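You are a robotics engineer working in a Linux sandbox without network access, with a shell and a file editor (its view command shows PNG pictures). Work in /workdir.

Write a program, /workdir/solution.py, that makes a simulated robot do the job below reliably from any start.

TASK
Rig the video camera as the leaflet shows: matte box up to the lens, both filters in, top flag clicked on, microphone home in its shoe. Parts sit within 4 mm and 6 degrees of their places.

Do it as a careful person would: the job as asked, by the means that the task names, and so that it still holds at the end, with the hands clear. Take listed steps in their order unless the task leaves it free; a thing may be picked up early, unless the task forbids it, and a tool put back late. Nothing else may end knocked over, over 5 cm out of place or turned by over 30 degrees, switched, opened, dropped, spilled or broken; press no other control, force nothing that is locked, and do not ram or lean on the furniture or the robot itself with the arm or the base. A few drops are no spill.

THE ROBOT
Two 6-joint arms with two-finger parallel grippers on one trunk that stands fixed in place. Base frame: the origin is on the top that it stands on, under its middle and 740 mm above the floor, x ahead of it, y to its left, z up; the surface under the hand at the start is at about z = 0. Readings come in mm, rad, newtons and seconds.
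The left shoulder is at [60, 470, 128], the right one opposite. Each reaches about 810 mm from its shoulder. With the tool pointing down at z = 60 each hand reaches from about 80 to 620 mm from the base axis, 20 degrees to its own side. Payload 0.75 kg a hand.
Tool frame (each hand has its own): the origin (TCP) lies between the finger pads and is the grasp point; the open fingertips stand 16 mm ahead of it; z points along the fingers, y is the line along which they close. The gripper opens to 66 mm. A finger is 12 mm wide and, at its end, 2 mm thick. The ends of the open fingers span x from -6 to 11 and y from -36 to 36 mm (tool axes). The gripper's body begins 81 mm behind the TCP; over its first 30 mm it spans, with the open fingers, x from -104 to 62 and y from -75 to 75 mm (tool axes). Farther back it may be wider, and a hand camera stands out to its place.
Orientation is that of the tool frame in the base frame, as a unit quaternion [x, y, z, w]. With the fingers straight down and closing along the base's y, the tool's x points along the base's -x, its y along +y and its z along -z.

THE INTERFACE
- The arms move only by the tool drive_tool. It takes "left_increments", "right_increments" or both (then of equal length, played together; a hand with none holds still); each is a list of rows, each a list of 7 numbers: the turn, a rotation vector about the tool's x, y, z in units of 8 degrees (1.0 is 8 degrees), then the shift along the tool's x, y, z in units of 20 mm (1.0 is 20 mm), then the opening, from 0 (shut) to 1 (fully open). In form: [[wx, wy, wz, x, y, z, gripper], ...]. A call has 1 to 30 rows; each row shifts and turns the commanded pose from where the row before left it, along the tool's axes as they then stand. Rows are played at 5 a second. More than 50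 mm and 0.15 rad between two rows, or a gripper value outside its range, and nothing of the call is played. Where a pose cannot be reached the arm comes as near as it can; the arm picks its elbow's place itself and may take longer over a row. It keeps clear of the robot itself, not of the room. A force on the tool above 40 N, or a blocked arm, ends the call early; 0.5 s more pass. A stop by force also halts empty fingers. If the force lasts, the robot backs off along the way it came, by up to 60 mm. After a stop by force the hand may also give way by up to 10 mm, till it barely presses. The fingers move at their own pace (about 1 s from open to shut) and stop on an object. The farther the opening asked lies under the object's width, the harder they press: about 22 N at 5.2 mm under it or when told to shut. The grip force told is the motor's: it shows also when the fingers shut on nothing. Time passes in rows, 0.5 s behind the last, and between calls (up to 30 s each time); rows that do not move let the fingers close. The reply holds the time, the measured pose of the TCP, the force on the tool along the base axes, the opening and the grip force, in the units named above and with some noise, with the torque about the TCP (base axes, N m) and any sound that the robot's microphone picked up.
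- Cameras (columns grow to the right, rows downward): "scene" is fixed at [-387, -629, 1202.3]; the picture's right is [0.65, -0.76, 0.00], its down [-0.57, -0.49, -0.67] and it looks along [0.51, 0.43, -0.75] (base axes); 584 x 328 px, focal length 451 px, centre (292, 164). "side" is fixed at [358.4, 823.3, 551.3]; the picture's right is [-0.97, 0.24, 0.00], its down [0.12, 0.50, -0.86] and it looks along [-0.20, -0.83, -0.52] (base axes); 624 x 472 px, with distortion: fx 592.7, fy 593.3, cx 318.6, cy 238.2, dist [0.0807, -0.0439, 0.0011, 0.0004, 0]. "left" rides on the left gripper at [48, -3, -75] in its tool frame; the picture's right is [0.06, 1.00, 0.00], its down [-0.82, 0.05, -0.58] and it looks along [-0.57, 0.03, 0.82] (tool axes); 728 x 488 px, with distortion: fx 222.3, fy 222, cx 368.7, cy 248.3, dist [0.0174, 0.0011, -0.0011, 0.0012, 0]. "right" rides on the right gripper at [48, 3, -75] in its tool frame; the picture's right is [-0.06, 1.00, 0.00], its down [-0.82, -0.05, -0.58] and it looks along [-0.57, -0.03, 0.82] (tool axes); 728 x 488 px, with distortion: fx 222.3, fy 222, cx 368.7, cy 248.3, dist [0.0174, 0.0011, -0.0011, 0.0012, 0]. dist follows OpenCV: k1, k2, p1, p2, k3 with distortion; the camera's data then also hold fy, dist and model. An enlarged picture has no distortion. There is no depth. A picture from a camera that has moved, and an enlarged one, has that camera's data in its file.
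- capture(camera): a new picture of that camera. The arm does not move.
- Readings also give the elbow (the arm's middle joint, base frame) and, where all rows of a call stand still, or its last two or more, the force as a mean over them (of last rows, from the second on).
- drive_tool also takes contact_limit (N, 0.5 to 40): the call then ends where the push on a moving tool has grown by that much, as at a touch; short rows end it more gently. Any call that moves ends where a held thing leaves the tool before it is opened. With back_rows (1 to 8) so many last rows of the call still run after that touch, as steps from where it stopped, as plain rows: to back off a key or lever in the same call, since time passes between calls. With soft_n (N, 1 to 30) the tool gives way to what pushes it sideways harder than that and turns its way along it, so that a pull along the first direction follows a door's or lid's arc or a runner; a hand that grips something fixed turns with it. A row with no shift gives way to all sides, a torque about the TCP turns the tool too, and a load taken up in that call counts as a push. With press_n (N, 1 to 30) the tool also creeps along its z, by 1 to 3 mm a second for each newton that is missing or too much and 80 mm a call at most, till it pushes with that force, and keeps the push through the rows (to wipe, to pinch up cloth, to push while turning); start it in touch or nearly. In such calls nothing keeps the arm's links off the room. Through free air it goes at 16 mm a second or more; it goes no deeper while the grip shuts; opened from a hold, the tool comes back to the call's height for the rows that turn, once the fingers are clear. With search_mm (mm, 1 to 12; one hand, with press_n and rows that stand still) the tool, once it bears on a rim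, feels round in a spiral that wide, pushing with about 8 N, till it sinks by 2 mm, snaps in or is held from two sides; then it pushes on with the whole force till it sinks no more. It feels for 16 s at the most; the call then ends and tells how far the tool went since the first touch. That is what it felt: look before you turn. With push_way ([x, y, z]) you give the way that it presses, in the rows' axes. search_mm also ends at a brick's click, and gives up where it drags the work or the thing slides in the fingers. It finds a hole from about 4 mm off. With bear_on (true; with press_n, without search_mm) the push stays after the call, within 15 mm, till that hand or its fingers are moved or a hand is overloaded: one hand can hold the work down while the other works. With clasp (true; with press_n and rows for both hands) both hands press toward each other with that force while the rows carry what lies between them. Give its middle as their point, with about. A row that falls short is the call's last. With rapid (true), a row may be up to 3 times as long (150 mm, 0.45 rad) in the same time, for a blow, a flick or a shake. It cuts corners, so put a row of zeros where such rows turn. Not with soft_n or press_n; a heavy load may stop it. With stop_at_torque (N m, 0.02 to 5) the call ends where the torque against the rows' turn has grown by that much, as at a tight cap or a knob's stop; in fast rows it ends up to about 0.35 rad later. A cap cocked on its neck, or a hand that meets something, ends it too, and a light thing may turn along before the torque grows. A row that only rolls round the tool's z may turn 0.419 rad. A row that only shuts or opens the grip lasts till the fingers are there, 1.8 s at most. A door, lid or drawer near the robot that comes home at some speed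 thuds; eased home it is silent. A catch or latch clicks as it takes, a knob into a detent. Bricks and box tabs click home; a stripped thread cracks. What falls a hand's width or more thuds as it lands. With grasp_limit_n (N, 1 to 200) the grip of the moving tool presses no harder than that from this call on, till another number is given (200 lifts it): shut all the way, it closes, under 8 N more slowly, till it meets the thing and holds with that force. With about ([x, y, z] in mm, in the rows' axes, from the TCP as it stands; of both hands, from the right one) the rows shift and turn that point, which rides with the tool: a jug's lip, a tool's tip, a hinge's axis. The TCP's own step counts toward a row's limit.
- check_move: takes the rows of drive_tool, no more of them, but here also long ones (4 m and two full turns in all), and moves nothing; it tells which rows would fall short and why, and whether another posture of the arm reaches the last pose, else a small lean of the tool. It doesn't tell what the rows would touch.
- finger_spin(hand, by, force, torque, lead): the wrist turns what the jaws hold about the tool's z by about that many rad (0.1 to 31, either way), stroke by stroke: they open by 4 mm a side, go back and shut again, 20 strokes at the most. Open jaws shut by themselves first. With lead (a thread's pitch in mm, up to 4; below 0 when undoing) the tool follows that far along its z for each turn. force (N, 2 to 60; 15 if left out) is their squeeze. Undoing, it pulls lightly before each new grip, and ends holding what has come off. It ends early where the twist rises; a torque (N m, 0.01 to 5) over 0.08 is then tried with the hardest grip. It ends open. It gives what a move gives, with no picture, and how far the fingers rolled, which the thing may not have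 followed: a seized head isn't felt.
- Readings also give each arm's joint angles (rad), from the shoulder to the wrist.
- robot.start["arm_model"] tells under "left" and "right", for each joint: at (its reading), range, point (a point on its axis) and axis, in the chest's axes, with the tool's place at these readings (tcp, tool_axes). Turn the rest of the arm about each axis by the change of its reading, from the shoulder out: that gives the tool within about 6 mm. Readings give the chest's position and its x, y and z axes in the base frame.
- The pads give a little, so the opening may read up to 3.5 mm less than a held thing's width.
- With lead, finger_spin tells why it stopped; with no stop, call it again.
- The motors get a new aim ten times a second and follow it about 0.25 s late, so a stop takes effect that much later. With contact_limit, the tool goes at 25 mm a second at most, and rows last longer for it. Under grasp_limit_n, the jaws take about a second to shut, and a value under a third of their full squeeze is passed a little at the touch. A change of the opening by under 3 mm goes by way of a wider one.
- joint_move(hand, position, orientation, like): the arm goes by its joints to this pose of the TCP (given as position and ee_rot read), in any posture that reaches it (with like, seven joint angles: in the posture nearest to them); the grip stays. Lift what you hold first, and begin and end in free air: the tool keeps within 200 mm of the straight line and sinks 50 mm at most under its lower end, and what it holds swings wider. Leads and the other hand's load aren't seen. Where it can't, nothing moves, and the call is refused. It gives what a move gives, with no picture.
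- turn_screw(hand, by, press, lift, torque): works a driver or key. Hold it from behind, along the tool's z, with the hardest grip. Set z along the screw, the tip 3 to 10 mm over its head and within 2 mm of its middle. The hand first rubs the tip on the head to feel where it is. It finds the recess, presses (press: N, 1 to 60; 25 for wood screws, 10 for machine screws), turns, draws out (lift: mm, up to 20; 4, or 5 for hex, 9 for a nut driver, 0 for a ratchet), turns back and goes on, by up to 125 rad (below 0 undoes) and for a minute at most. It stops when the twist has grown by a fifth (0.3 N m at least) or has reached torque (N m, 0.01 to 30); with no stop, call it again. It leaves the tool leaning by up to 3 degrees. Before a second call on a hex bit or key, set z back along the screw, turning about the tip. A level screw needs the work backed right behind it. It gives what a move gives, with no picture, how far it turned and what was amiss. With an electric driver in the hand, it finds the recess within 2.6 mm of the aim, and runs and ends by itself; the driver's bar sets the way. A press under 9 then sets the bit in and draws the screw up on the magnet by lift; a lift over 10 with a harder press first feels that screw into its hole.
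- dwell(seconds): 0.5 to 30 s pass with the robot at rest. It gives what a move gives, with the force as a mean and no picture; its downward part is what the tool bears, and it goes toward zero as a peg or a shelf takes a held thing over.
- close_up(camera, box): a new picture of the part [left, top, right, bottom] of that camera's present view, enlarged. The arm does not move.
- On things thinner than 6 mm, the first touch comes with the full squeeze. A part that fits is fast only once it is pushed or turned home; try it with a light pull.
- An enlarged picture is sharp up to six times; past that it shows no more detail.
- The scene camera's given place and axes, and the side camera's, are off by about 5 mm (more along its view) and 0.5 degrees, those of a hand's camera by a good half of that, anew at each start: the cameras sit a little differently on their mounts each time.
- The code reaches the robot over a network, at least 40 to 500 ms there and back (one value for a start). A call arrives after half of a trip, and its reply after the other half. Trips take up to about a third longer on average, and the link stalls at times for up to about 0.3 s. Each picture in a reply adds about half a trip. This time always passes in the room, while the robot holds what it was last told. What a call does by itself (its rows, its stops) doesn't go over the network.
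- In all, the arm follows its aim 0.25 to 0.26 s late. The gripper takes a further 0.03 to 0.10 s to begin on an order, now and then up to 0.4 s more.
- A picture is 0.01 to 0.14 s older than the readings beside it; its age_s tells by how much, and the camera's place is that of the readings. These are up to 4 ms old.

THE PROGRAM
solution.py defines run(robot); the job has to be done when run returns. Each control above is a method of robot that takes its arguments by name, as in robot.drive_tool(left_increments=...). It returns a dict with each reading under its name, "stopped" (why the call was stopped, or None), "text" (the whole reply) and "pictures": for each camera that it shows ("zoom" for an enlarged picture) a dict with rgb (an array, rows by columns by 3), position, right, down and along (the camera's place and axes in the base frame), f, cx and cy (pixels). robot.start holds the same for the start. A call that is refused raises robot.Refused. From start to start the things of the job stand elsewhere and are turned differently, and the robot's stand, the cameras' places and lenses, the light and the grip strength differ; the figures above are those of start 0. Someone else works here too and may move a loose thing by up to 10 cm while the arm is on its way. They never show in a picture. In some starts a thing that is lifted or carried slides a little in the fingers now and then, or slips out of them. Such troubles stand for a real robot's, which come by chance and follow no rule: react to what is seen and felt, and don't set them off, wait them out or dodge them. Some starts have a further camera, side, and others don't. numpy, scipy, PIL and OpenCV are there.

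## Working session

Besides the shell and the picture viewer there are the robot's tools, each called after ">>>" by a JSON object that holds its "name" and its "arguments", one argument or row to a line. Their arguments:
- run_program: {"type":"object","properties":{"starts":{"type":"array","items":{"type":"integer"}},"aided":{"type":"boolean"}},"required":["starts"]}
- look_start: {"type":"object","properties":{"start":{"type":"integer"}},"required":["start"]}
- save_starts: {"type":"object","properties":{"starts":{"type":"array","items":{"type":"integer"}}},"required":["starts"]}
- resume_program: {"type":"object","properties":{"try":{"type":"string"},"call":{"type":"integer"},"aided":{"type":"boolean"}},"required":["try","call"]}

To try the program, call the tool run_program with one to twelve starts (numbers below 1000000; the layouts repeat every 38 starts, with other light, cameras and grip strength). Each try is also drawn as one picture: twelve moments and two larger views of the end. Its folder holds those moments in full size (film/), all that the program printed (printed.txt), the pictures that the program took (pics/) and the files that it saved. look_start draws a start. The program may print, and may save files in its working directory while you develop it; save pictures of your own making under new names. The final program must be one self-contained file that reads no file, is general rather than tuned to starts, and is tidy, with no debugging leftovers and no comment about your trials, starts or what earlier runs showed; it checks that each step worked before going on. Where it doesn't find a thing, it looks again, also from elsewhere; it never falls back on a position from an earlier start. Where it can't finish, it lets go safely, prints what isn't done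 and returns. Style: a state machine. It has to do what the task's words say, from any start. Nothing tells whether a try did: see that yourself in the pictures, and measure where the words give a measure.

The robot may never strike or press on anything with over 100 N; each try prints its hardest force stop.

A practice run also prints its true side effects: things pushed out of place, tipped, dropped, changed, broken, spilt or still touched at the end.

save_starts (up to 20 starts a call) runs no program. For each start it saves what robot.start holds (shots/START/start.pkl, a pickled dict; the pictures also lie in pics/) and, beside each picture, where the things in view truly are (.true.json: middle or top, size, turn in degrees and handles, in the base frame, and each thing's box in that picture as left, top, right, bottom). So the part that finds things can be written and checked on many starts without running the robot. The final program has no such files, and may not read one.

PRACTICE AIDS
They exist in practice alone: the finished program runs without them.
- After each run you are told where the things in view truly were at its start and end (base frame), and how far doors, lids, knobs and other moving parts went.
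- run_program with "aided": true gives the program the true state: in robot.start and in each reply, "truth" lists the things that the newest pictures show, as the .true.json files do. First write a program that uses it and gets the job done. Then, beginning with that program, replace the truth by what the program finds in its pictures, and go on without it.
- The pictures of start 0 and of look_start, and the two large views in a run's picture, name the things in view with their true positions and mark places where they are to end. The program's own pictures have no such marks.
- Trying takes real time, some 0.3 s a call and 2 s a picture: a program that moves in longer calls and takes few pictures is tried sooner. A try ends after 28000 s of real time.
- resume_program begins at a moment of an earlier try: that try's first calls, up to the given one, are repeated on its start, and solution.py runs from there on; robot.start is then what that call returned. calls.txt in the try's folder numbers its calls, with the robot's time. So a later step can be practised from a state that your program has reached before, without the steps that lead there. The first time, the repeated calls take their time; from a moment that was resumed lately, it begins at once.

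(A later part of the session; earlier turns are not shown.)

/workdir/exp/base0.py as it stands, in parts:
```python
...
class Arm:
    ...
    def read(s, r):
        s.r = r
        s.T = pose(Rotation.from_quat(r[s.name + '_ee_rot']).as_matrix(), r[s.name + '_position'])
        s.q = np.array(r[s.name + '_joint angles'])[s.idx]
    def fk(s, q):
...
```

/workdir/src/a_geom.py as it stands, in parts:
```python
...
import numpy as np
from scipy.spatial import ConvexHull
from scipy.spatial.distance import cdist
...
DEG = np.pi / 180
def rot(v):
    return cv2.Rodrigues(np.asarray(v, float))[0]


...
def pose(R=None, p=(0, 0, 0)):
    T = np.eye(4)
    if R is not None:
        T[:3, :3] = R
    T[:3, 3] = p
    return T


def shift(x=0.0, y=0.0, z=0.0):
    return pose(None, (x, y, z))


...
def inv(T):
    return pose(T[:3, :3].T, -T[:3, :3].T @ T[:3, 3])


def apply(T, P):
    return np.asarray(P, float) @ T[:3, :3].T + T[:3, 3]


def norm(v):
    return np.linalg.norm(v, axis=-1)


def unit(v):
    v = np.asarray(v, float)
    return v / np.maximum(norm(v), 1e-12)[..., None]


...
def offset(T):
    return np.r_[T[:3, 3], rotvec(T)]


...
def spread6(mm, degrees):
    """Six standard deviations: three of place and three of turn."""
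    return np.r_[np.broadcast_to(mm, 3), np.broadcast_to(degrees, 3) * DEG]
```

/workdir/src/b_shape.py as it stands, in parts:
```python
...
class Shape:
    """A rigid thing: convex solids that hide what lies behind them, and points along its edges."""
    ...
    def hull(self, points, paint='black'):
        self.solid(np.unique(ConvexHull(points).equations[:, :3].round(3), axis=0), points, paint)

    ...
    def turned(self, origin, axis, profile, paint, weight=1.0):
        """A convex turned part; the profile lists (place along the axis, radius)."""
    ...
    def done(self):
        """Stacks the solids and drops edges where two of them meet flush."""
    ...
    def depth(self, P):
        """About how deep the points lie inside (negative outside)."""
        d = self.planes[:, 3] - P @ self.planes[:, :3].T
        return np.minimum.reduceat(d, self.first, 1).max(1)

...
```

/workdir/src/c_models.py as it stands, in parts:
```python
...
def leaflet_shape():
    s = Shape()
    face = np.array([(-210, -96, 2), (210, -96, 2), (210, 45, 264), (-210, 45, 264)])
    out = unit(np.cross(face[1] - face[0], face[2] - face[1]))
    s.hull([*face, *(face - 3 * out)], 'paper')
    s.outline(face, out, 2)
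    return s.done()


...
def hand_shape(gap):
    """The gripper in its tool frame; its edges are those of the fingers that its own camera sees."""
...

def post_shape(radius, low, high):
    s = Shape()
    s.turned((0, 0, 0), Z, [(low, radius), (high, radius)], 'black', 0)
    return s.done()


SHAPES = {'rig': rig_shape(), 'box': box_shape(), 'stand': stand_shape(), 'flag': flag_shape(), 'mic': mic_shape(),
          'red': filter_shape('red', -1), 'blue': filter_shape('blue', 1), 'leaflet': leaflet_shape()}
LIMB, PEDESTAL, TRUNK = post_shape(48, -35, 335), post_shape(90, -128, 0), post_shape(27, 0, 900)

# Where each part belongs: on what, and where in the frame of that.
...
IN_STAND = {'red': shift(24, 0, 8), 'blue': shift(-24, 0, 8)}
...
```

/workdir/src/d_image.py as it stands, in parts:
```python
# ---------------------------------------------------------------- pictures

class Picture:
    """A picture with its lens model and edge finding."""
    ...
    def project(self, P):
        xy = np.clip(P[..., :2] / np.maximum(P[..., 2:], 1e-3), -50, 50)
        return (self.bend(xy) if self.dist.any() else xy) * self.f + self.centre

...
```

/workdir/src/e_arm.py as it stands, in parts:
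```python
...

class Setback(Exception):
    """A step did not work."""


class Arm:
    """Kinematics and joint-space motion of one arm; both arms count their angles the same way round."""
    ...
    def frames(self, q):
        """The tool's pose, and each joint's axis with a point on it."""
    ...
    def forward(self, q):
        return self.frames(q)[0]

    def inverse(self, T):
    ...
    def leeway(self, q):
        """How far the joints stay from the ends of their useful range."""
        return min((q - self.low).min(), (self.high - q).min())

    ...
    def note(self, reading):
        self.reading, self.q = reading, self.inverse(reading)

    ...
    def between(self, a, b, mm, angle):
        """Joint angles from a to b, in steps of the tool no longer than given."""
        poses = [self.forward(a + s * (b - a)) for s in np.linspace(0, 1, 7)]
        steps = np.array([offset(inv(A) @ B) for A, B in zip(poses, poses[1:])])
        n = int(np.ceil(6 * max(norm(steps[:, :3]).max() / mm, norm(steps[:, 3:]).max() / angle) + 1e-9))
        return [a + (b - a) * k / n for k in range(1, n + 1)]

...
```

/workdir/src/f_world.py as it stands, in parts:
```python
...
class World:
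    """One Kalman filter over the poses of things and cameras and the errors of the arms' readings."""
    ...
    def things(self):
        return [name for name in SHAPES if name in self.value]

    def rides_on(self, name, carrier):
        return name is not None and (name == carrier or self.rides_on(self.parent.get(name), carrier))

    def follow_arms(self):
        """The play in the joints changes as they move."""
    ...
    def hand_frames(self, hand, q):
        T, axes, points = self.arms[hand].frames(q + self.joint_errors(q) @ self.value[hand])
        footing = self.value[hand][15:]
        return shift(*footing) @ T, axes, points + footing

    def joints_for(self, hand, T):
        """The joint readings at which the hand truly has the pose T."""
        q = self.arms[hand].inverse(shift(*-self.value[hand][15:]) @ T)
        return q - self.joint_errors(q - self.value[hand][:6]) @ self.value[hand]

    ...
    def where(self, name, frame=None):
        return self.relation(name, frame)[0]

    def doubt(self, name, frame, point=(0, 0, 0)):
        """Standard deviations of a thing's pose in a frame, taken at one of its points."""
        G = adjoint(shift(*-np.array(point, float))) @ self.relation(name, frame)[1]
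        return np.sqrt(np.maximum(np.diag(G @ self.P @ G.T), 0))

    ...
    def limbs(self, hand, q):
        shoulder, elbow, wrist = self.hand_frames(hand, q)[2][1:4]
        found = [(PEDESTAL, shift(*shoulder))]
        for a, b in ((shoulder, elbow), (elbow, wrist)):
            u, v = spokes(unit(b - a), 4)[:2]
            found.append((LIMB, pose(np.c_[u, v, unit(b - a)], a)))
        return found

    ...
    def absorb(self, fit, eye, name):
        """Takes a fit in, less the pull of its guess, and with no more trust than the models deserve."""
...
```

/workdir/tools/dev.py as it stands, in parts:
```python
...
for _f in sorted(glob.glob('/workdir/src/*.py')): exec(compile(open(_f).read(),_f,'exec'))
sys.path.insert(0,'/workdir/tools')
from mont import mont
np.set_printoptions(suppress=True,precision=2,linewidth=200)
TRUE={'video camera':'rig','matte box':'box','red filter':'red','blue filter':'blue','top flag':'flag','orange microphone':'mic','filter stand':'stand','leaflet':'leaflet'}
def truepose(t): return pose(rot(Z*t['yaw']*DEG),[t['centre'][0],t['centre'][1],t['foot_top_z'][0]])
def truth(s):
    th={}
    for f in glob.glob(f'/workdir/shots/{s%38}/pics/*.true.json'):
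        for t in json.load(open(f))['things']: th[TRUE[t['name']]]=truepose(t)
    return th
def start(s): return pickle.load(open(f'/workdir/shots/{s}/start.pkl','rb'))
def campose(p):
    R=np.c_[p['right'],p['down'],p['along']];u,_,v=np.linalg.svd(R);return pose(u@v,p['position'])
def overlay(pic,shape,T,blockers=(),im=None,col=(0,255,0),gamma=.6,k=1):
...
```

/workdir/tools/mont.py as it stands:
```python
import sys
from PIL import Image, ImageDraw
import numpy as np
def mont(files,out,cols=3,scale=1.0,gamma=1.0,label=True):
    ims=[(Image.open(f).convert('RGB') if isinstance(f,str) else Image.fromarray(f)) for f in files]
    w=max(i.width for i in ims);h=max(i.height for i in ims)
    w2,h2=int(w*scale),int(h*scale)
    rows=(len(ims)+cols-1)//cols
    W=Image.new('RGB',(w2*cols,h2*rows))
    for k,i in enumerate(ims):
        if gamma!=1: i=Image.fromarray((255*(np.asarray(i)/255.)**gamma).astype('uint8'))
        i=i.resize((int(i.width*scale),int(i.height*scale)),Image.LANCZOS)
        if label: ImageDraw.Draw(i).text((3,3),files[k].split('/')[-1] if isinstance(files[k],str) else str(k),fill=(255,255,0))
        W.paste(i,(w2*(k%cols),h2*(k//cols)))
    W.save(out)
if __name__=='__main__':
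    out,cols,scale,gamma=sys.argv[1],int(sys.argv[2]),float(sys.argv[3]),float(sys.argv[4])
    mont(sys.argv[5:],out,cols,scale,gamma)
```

```bash
cd /workdir; python3 - <<'E'
import re
p='src/c_models.py';s=open(p).read()
s=s.replace("""    face = np.array([(-210, -96, 2), (210, -96, 2), (210, 45, 264), (-210, 45, 264)])
    out = unit(np.cross(face[1] - face[0], face[2] - face[1]))
    s.hull([*face, *(face - 3 * out)], 'paper')
""","""    face = np.array([(-210, -96, 1), (210, -96, 1), (210, 53, 265), (-210, 53, 265)])
    out = unit(np.cross(face[1] - face[0], face[2] - face[1]))
    s.hull([*face, *(face - 3 * out)], 'paper')
    s.hull([(x, y, z) for x in (-200, 200) for y, z in ((-90, 0), (96, 0), (20, 195))], 'paper')
""")
s=s.replace('''def post_shape(radius, low, high):
    s = Shape()
    s.turned((0, 0, 0), Z, [(low, radius), (high, radius)], 'black', 0)
    return s.done()
''','''def post_shape(*lengths):
    """Round bars, each given by its ends and its radius."""
    s = Shape()
    for a, b, radius in lengths:
        along = np.subtract(b, a)
        s.turned(a, unit(along), [(0, radius), (norm(along), radius)], 'black', 0)
    return s.done()
''')
s=s.replace("LIMB, PEDESTAL, TRUNK = post_shape(48, -35, 335), post_shape(90, -128, 0), post_shape(27, 0, 900)\n",
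"""LIMB = post_shape((-35 * Z, 335 * Z, 48))
PEDESTAL = post_shape((-128 * Z, -115 * Z, 110), (-115 * Z, -45 * Z, 70), (-45 * Z, 20 * Z, 50))
TRUNK = post_shape((0 * Z, 60 * Z, 48), (60 * Z, 105 * Z, 38), ((-14, 0, 100), (-168, 0, 564), 22),
                   ((-168, 0, 564), (-168, 0, 720), 22), ((-130, -50, 665), (-130, 50, 665), 35))
""")
open(p,'w').write(s)
E
cat > src/g_vision.py <<'E'
# ------------------------------------------------------------------ vision

def camera_pose(data):
    u, _, v = np.linalg.svd(np.c_[data['right'], data['down'], data['along']])
    return pose(u @ v, data['position'])


def eye_of(camera):
    return camera + ' eye'


class Vision:
    """Takes pictures and feeds what they show to the estimate."""

    def __init__(self, robot, world):
        self.robot, self.world = robot, world
        self.lens, self.mount = {}, {}
        for camera, data in robot.start['pictures'].items():
            self.lens[camera] = Picture(data)
            if camera in world.arms:
                self.mount[camera] = inv(world.arms[camera].reading) @ camera_pose(data)
                world.put(eye_of(camera), self.mount[camera], spread6((1.6, 1.6, 2.9), 0.3), camera)
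                self.match(self.lens[camera], camera, camera)
            else:
                world.put(eye_of(camera), camera_pose(data), spread6((4, 4, 8), 0.45))
        self.fixed = [camera for camera in self.lens if camera not in self.mount]

    def shoot(self, camera, points=None):
        """A new picture, enlarged to the given points of the base frame; None if they are out of view."""
        lens = self.lens[camera]
        if points is None:
            data = self.robot.capture(camera=camera)['pictures'][camera]
        else:
            C = apply(inv(self.world.where(eye_of(camera))), points)
            full = np.array([lens.width, lens.height])
            uv = np.clip(lens.project(C[C[:, 2] > 10]), 0, full)
            if not len(uv) or np.ptp(uv, axis=0).min() < 3:
                return None
            size = full * np.clip((np.ptp(uv, axis=0) + 14) / full, 1 / 6, 0.99).max()
            low = np.clip((uv.min(0) + uv.max(0) - size) / 2, 0.5, full - size - 0.5)
            data = self.robot.close_up(camera=camera, box=np.r_[low, low + size].round(1).tolist())['pictures']['zoom']
        if camera in self.mount:
            self.world.arms[camera].note(camera_pose(data) @ inv(self.mount[camera]))
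        self.world.follow_arms()
        return Picture(data)

    def match(self, picture, camera, name):
        fit = self.world.fit(picture, eye_of(camera), name)
        if fit.quality < 0.45 or fit.count < 25:
            return False
        self.world.absorb(fit, eye_of(camera), name)
        return True

    def look(self, camera, names, points=None):
        """Looks at the things, or at these points of them; tells which were seen."""
        if points is None:
            points = np.vstack([apply(self.world.where(name), SHAPES[name].points) for name in names])
        picture = self.shoot(camera, points)
        return [name for name in names if picture and self.match(picture, camera, name)]


E
cat > src/h_plan.py <<'E'
# ---------------------------------------------------------------- planning

def separation(a, A, b, B, enough):
    """About how far apart two placed shapes are, if it is less than `enough`."""
    T = inv(B) @ A
    if -b.depth(apply(T, [a.middle]))[0] - a.reach > enough or -a.depth(apply(inv(T), [b.middle]))[0] - b.reach > enough:
        return enough
    return min(enough, -b.depth(apply(T, a.skin)).max(), -a.depth(apply(inv(T), b.skin)).max())


class Room:
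    """The space that one arm, with what it carries, can move in."""

    AMPLE = 28.0

    def __init__(self, world, hand, gap=None, ignore=(), load=None, alone=False, reserved=()):
        self.world, self.hand, self.arm = world, hand, world.arms[hand]
        self.carried = [(hand_shape(round(self.arm.gap if gap is None else gap)), np.eye(4))]
        self.carried += self.load(hand) if load is None else load
        self.fixed = [(TRUNK, np.eye(4), 12.0)]
        self.fixed += [(SHAPES[name], world.where(name), 8.0 if name == 'leaflet' else 0.0) for name in world.things()
                       if name not in ignore and not any(world.rides_on(name, h) for h in world.arms)]
        other = OTHER[hand]
        for q in [] if alone else [world.arms[other].q, *reserved]:
            T = world.hand_frames(other, q)[0]
            self.fixed += [(shape, B, 15.0) for shape, B in world.limbs(other, q) + [(world.shape(other), T)]]
            self.fixed += [(shape, T @ B, 0.0) for shape, B in self.load(other)]

    def load(self, hand):
        return [(SHAPES[name], self.world.where(name, hand)) for name in self.world.things()
                if self.world.rides_on(name, hand)]

    def clearance(self, q, floor=0.0):
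        T = self.world.hand_frames(self.hand, q)[0]
        pedestal, upper, fore = self.world.limbs(self.hand, q)
        carried = [(shape, T @ B) for shape, B in self.carried]
        least = self.AMPLE
        for shape, A in carried:
            least = min(least, apply(A, shape.points)[:, 2].min() - floor)
            for own in (pedestal, upper):
                least = separation(shape, A, *own, least)
        for shape, A in carried + [upper, fore]:
            for other, B, margin in self.fixed:
                least = separation(shape, A, other, B, least + margin) - margin
        return least

    def raised(self, q, up, back):
        """The posture with the wrist higher and drawn in, and the tool as it was if the wrist allows."""
        T, _, points = self.arm.frames(q)
        wrist = points[3] - self.arm.shoulder
        out = norm(wrist[:2])
        moved = np.r_[wrist[:2] * max(out - back, min(out, 230)) / out, min(wrist[2] + up, 470)]
        moved[:2] *= min(1, np.sqrt(580 ** 2 - moved[2] ** 2) / norm(moved[:2]))
        return np.clip(self.arm.inverse(shift(*(moved - wrist)) @ T), self.arm.low, self.arm.high)

    def route(self, goal):
        """Stations of a free way from where the arm is to the goal, or None."""
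        a = self.arm.q
        nodes = np.array([a, goal] + [self.raised(a + s * (goal - a), up, back)
                                      for s in (0, 0.5, 1) for up in (40, 110, 220) for back in (0, 110, 300)])
        ends = np.array([self.clearance(q) for q in nodes[:2]])

        def free(i, j):
            for q in self.arm.between(nodes[i], nodes[j], 22, 0.15):
                needed = (ends - 3 + 0.1 * norm((q - nodes[:2]) * Arm.LEVER)).min()
                if self.clearance(q) < min(needed, self.AMPLE - 3):
                    return False
            return True

        cost, checked = cdist(nodes * Arm.LEVER, nodes * Arm.LEVER) + 60, set()
        for _ in range(120):
            before = dijkstra(cost, indices=1, return_predecessors=True)[1]
            path = [0]
            while before[path[-1]] >= 0:
                path.append(before[path[-1]])
            if len(path) == 1:
                break
            for leg in zip(path, path[1:]):
                if leg not in checked and not free(*leg):
                    cost[leg] = cost[leg[::-1]] = 0
                    break
                checked.add(leg)
            else:
                return nodes[path[1:]]
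        return None

    def viewpoints(self, spot, distances, heights=(15, 30, 50, 75)):
        """Postures in which the hand's camera has the spot in its free view, each with the camera's pose."""
        mount = self.world.where(eye_of(self.hand), self.hand)
        for distance, height, bearing, dip in itertools.product(distances, heights, range(0, 360, 15), (3, 20, 52)):
            R = rot(bearing * DEG * Z) @ rot((90 + height + dip) * DEG * Y)
            ray = rot(bearing * DEG * Z) @ rot(height * DEG * Y) @ X
            T = pose(R, spot - distance * ray - R @ mount[:3, 3])
            q = self.world.joints_for(self.hand, T)
            if self.arm.leeway(q) > 0.03 and abs(q[3]) < 2:
                yield q, T @ mount


E
sed -i 's/^from scipy.spatial import ConvexHull/from scipy.sparse.csgraph import dijkstra\nfrom scipy.spatial import ConvexHull/' src/a_geom.py
python3 - <<'E'
p='/workdir/src/e_arm.py';s=open(p).read()
s=s.replace('''class Setback(Exception):''','''OTHER = {'left': 'right', 'right': 'left'}


class Setback(Exception):''')
open(p,'w').write(s)
E
cat > /tmp/t4.py <<'E'
import sys;sys.path.insert(0,'/workdir/tools')
from dev import *
from types import SimpleNamespace as NS
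s=int(sys.argv[1])
LOG,tr,_=pickle.load(open(f'/workdir/runs/006_start{s}/log.pkl','rb'))
robot=NS(start=start(s));arms={h:Arm(robot,h) for h in OTHER};w=World(arms);v=Vision(robot,w)
for h in arms: print(h,arms[h].q,robot.start[h+'_joint angles'],offset(inv(v.mount[h])@w.where(eye_of(h),h)),w.doubt(eye_of(h),h),abs(arms[h].forward(arms[h].q)-arms[h].reading).max())
th=truth(s)
for n in('rig','box','flag','mic','stand'): w.put(n,th[n],spread6((5,5,.2),(.05,.05,3)))
for n in IN_STAND: w.put(n,IN_STAND[n],spread6((.7,.7,.3),(.2,1.5,.7)),'stand')
N={'rods':['rig'],'shoe':['rig'],'red filter':['stand','red','blue']}
for i,e in enumerate(LOG):
    c=e['cam'];pic=Picture(e['zoom'])
    if c in arms: arms[c].note(campose(e['zoom'])@inv(v.mount[c]));w.follow_arms()
    for n in N.get(e['tag']) or [TRUE[e['tag']]]:
        t=time.time();f=w.fit(pic,eye_of(c),n);t=time.time()-t
        d=offset(inv(f.guess)@f.T);print(i,c,n,f'{f.quality:.2f} {f.count} {f.surprise:.1f} t{t:.2f}',d[:3].round(1),(d[3:]/DEG).round(1))
        if f.quality>.45 and f.count>25: w.absorb(f,eye_of(c),n)
for n in w.things(): d=offset(inv(th[n])@w.where(n));print(n,d[:3],d[3:]/DEG,w.doubt(n,None)[:3])
for h in arms: print(w.value[h][:6]/DEG,w.value[h][12:15]/DEG,w.value[h][15:])
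r=Room(w,'right');t=time.time();print(r.clearance(arms['right'].q));t=time.time();print(r.clearance(arms['right'].q),time.time()-t)
print({n:len(x.skin) for n,x in {**SHAPES,'hand':hand_shape(66),'limb':LIMB,'trunk':TRUNK}.items()})
t=time.time();print(len(list(r.viewpoints(np.array([300,-100,50.]),(150,220)))),time.time()-t)
E
python3 /tmp/t4.py 6
```

```text
left [-0.85 -0.05  1.31  0.    1.9  -0.85] [0.853, -0.051, 0.0, 1.312, 0.002, 1.899, 0.85] [-0.92  0.93 -0.58 -0.    0.    0.  ] [0.35 0.35 0.24 0.   0.   0.  ] 2.842170943040401e-14
right [ 0.   -0.33  1.59 -0.    1.9  -0.  ] [0.005, -0.332, 0.0, 1.588, -0.002, 1.902, 0.0] [-0.78 -0.98 -2.4  -0.   -0.   -0.  ] [0.36 0.37 0.25 0.   0.   0.  ] 5.684341886080802e-14
0 scene box 0.79 600 2.2 t0.29 [ -9.3  -9.  -10. ] [-0.2 -0.6  0.7]
1 scene flag 0.94 265 1.3 t0.27 [-6.7 -4.1 -1. ] [ 0.3  0.  -0.1]
2 scene rig 0.81 600 0.7 t0.21 [-4.2  5.  -0.7] [0.1 0.1 0.1]
3 scene stand 0.98 266 0.6 t0.17 [-4.1 -1.4  0.5] [0.1 0.2 0.4]
3 scene red 0.82 261 0.5 t0.02 [ 1.4 -0.2  0.6] [ 0.1 -0.   0.5]
3 scene blue 0.84 182 2.5 t0.02 [-3.4  0.9 -1. ] [ 0.2  0.8 -0.2]
4 scene mic 0.88 206 4.4 t0.22 [-2.7  4.7 -2.8] [0.1 0.  0.5]
5 side box 0.84 600 0.2 t0.37 [-0.9  3.   4.7] [ 0.1 -0.1  0.2]
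6 side flag 0.87 328 0.4 t0.21 [-0.2 -1.6  0.6] [ 0.  -0.1  0. ]
7 side rig 0.85 552 6.2 t0.17 [ 6.  -2.1 -2.1] [-0.1 -0.1 -0.1]
8 side stand 0.99 189 3.5 t0.20 [-2.6  0.3  0.7] [ 0.   0.1 -0. ]
8 side red 0.93 347 1.2 t0.03 [-0.7 -0.3  0.8] [-0.  -0.1 -0.5]
8 side blue 0.90 329 0.9 t0.02 [ 0.6 -0.1  0.1] [ 0.1 -0.4  0.3]
9 side mic 0.84 342 10.7 t0.16 [ 0.9 -0.5 -2.6] [ 0.1  0.5 -0.6]
10 right box 0.83 600 4.0 t0.48 [-11.8  28.8   0.4] [6.  1.2 1.5]
11 right box 0.78 600 1.8 t0.32 [ 1.3  1.5 -3.7] [-0.  -0.7  0.1]
12 right box 0.76 600 1.8 t0.30 [-0.4  2.1  1.6] [ 0.2 -0.1 -0.1]
13 right box 0.79 531 0.3 t0.32 [ 0.7 -0.5  0.3] [0.1 0.  0.1]
14 right flag 0.90 278 4.7 t0.27 [-0.7 -0.1  2.3] [-0.1  0.4 -0. ]
15 right flag 0.91 448 0.6 t0.28 [-0.2  0.4  0.8] [ 0.2  0.1 -0.1]
16 right flag 0.91 389 19.8 t0.30 [-0.3  4.4  0.6] [ 0.3  0.  -0.3]
17 right flag 0.90 421 6.7 t0.28 [ 0.4 -3.3  0.5] [ 0.  -0.   0.3]
18 right rig 0.81 600 4.2 t0.24 [-1.3 -1.4 -1.2] [ 0.2 -0.   0.3]
19 left rig 0.76 357 2.4 t0.38 [-5.7 14.4 -4.5] [ 3.6  2.6 -1.3]
20 left rig 0.90 398 1.4 t0.37 [-0.2  3.7  1. ] [ 0.4 -0.2  0.6]
21 left rig 0.87 346 1.7 t0.35 [-2.3  0.7 -2.6] [-0.1  0.4  0.5]
22 left rig 0.87 345 1.0 t0.33 [ 1.8 -1.3 -0.6] [-0.  -0.2 -0.2]
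23 left rig 0.84 525 1.5 t0.23 [ 1.  -0.1 -0.2] [ 0.3 -0.2 -0.3]
24 left rig 0.85 600 0.3 t0.25 [0.2 0.4 0.7] [ 0.  -0.   0.1]
25 left rig 0.86 600 3.1 t0.22 [-1.1  1.7 -1.1] [0.  0.  0.2]
26 left rig 0.85 600 1.6 t0.22 [ 2.  -0.1 -0.8] [-0.  -0.1 -0.2]
27 left stand 0.89 363 5.8 t0.20 [3.2 0.2 1.8] [ 0.5 -0.1  0.3]
27 left red 0.86 177 1.4 t0.04 [-0.3 -0.2  0.5] [ 0.1  0.3 -0.3]
27 left blue 0.69 170 1.3 t0.04 [-0.1 -0.3 -0. ] [-0.2  0.1 -0.5]
28 left stand 0.90 350 1.0 t0.23 [ 0.2 -0.4  0.6] [-0.   0.3  0. ]
28 left red 0.91 270 2.7 t0.05 [-0.8 -0.6  0.2] [-0.4  0.5 -0.1]
28 left blue 0.90 307 1.6 t0.05 [ 0.4  0.4 -0.5] [-0.   0.   0.3]
29 left stand 0.98 381 0.2 t0.20 [ 0.3 -0.5 -0.4] [-0.1  0.  -0.1]
29 left red 0.88 256 3.3 t0.04 [ 0.1 -0.8  0.6] [-0.1 -0.   0.5]
29 left blue 0.91 265 0.4 t0.04 [ 0.1  0.  -0.3] [-0.1 -0.  -0.1]
30 left stand 0.93 395 0.7 t0.20 [ 1.1  0.4 -0.7] [-0.2 -0.1 -0.2]
30 left red 0.88 304 1.9 t0.03 [ 0.8 -0.  -0.1] [-0.1 -0.5 -0. ]
30 left blue 0.84 189 6.5 t0.03 [-1.1  1.1 -0.9] [ 0.4 -0.  -0.3]
31 left mic 0.85 223 9.9 t0.24 [ 0.2 -0.2 -2.7] [ 0.  -0.2  0.3]
32 left mic 0.84 342 22.3 t0.24 [1.4 3.5 0.9] [-0.1  0.1 -0.2]
33 left mic 0.88 334 5.2 t0.25 [ 0.9 -2.2 -0.6] [-0.4  0.2  0.6]
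rig [-0.27  1.19  0.75] [0.09 0.01 0.1 ] [1.52 1.4  0.12]
box [-1.48  0.13 -0.1 ] [ 0.05 -0.02  0.29] [1.53 1.4  0.13]
stand [-2.38 -0.33  0.06] [0.05 0.08 0.48] [1.48 1.67 0.16]
flag [-2.78 -0.16 -0.06] [ 0.07  0.01 -0.07] [1.78 1.46 0.16]
mic [-1.76  2.05 -0.61] [-0.01  0.09  0.18] [1.42 1.44 0.13]
red [-2.53 -0.62  0.12] [0.13 0.11 0.54] [1.48 1.64 0.16]
blue [-1.73 -0.84  0.24] [0.07 0.07 0.54] [1.48 1.7  0.17]
[ 1.49 -0.    0.   -4.07  0.55 -0.61] [-0.23 -0.19 -0.23] [0.71 3.88 0.68]
[-1.47 -0.71  0.05  5.4  -1.   -0.13] [ 0.2  -0.5   0.09] [-0.84 -3.8  -2.8 ]
28.0
28.0 0.0011858940124511719
{'rig': 192, 'box': 140, 'stand': 80, 'flag': 50, 'mic': 74, 'red': 84, 'blue': 84, 'leaflet': 121, 'hand': 236, 'limb': 120, 'trunk': 59}
432 0.04909038543701172
```

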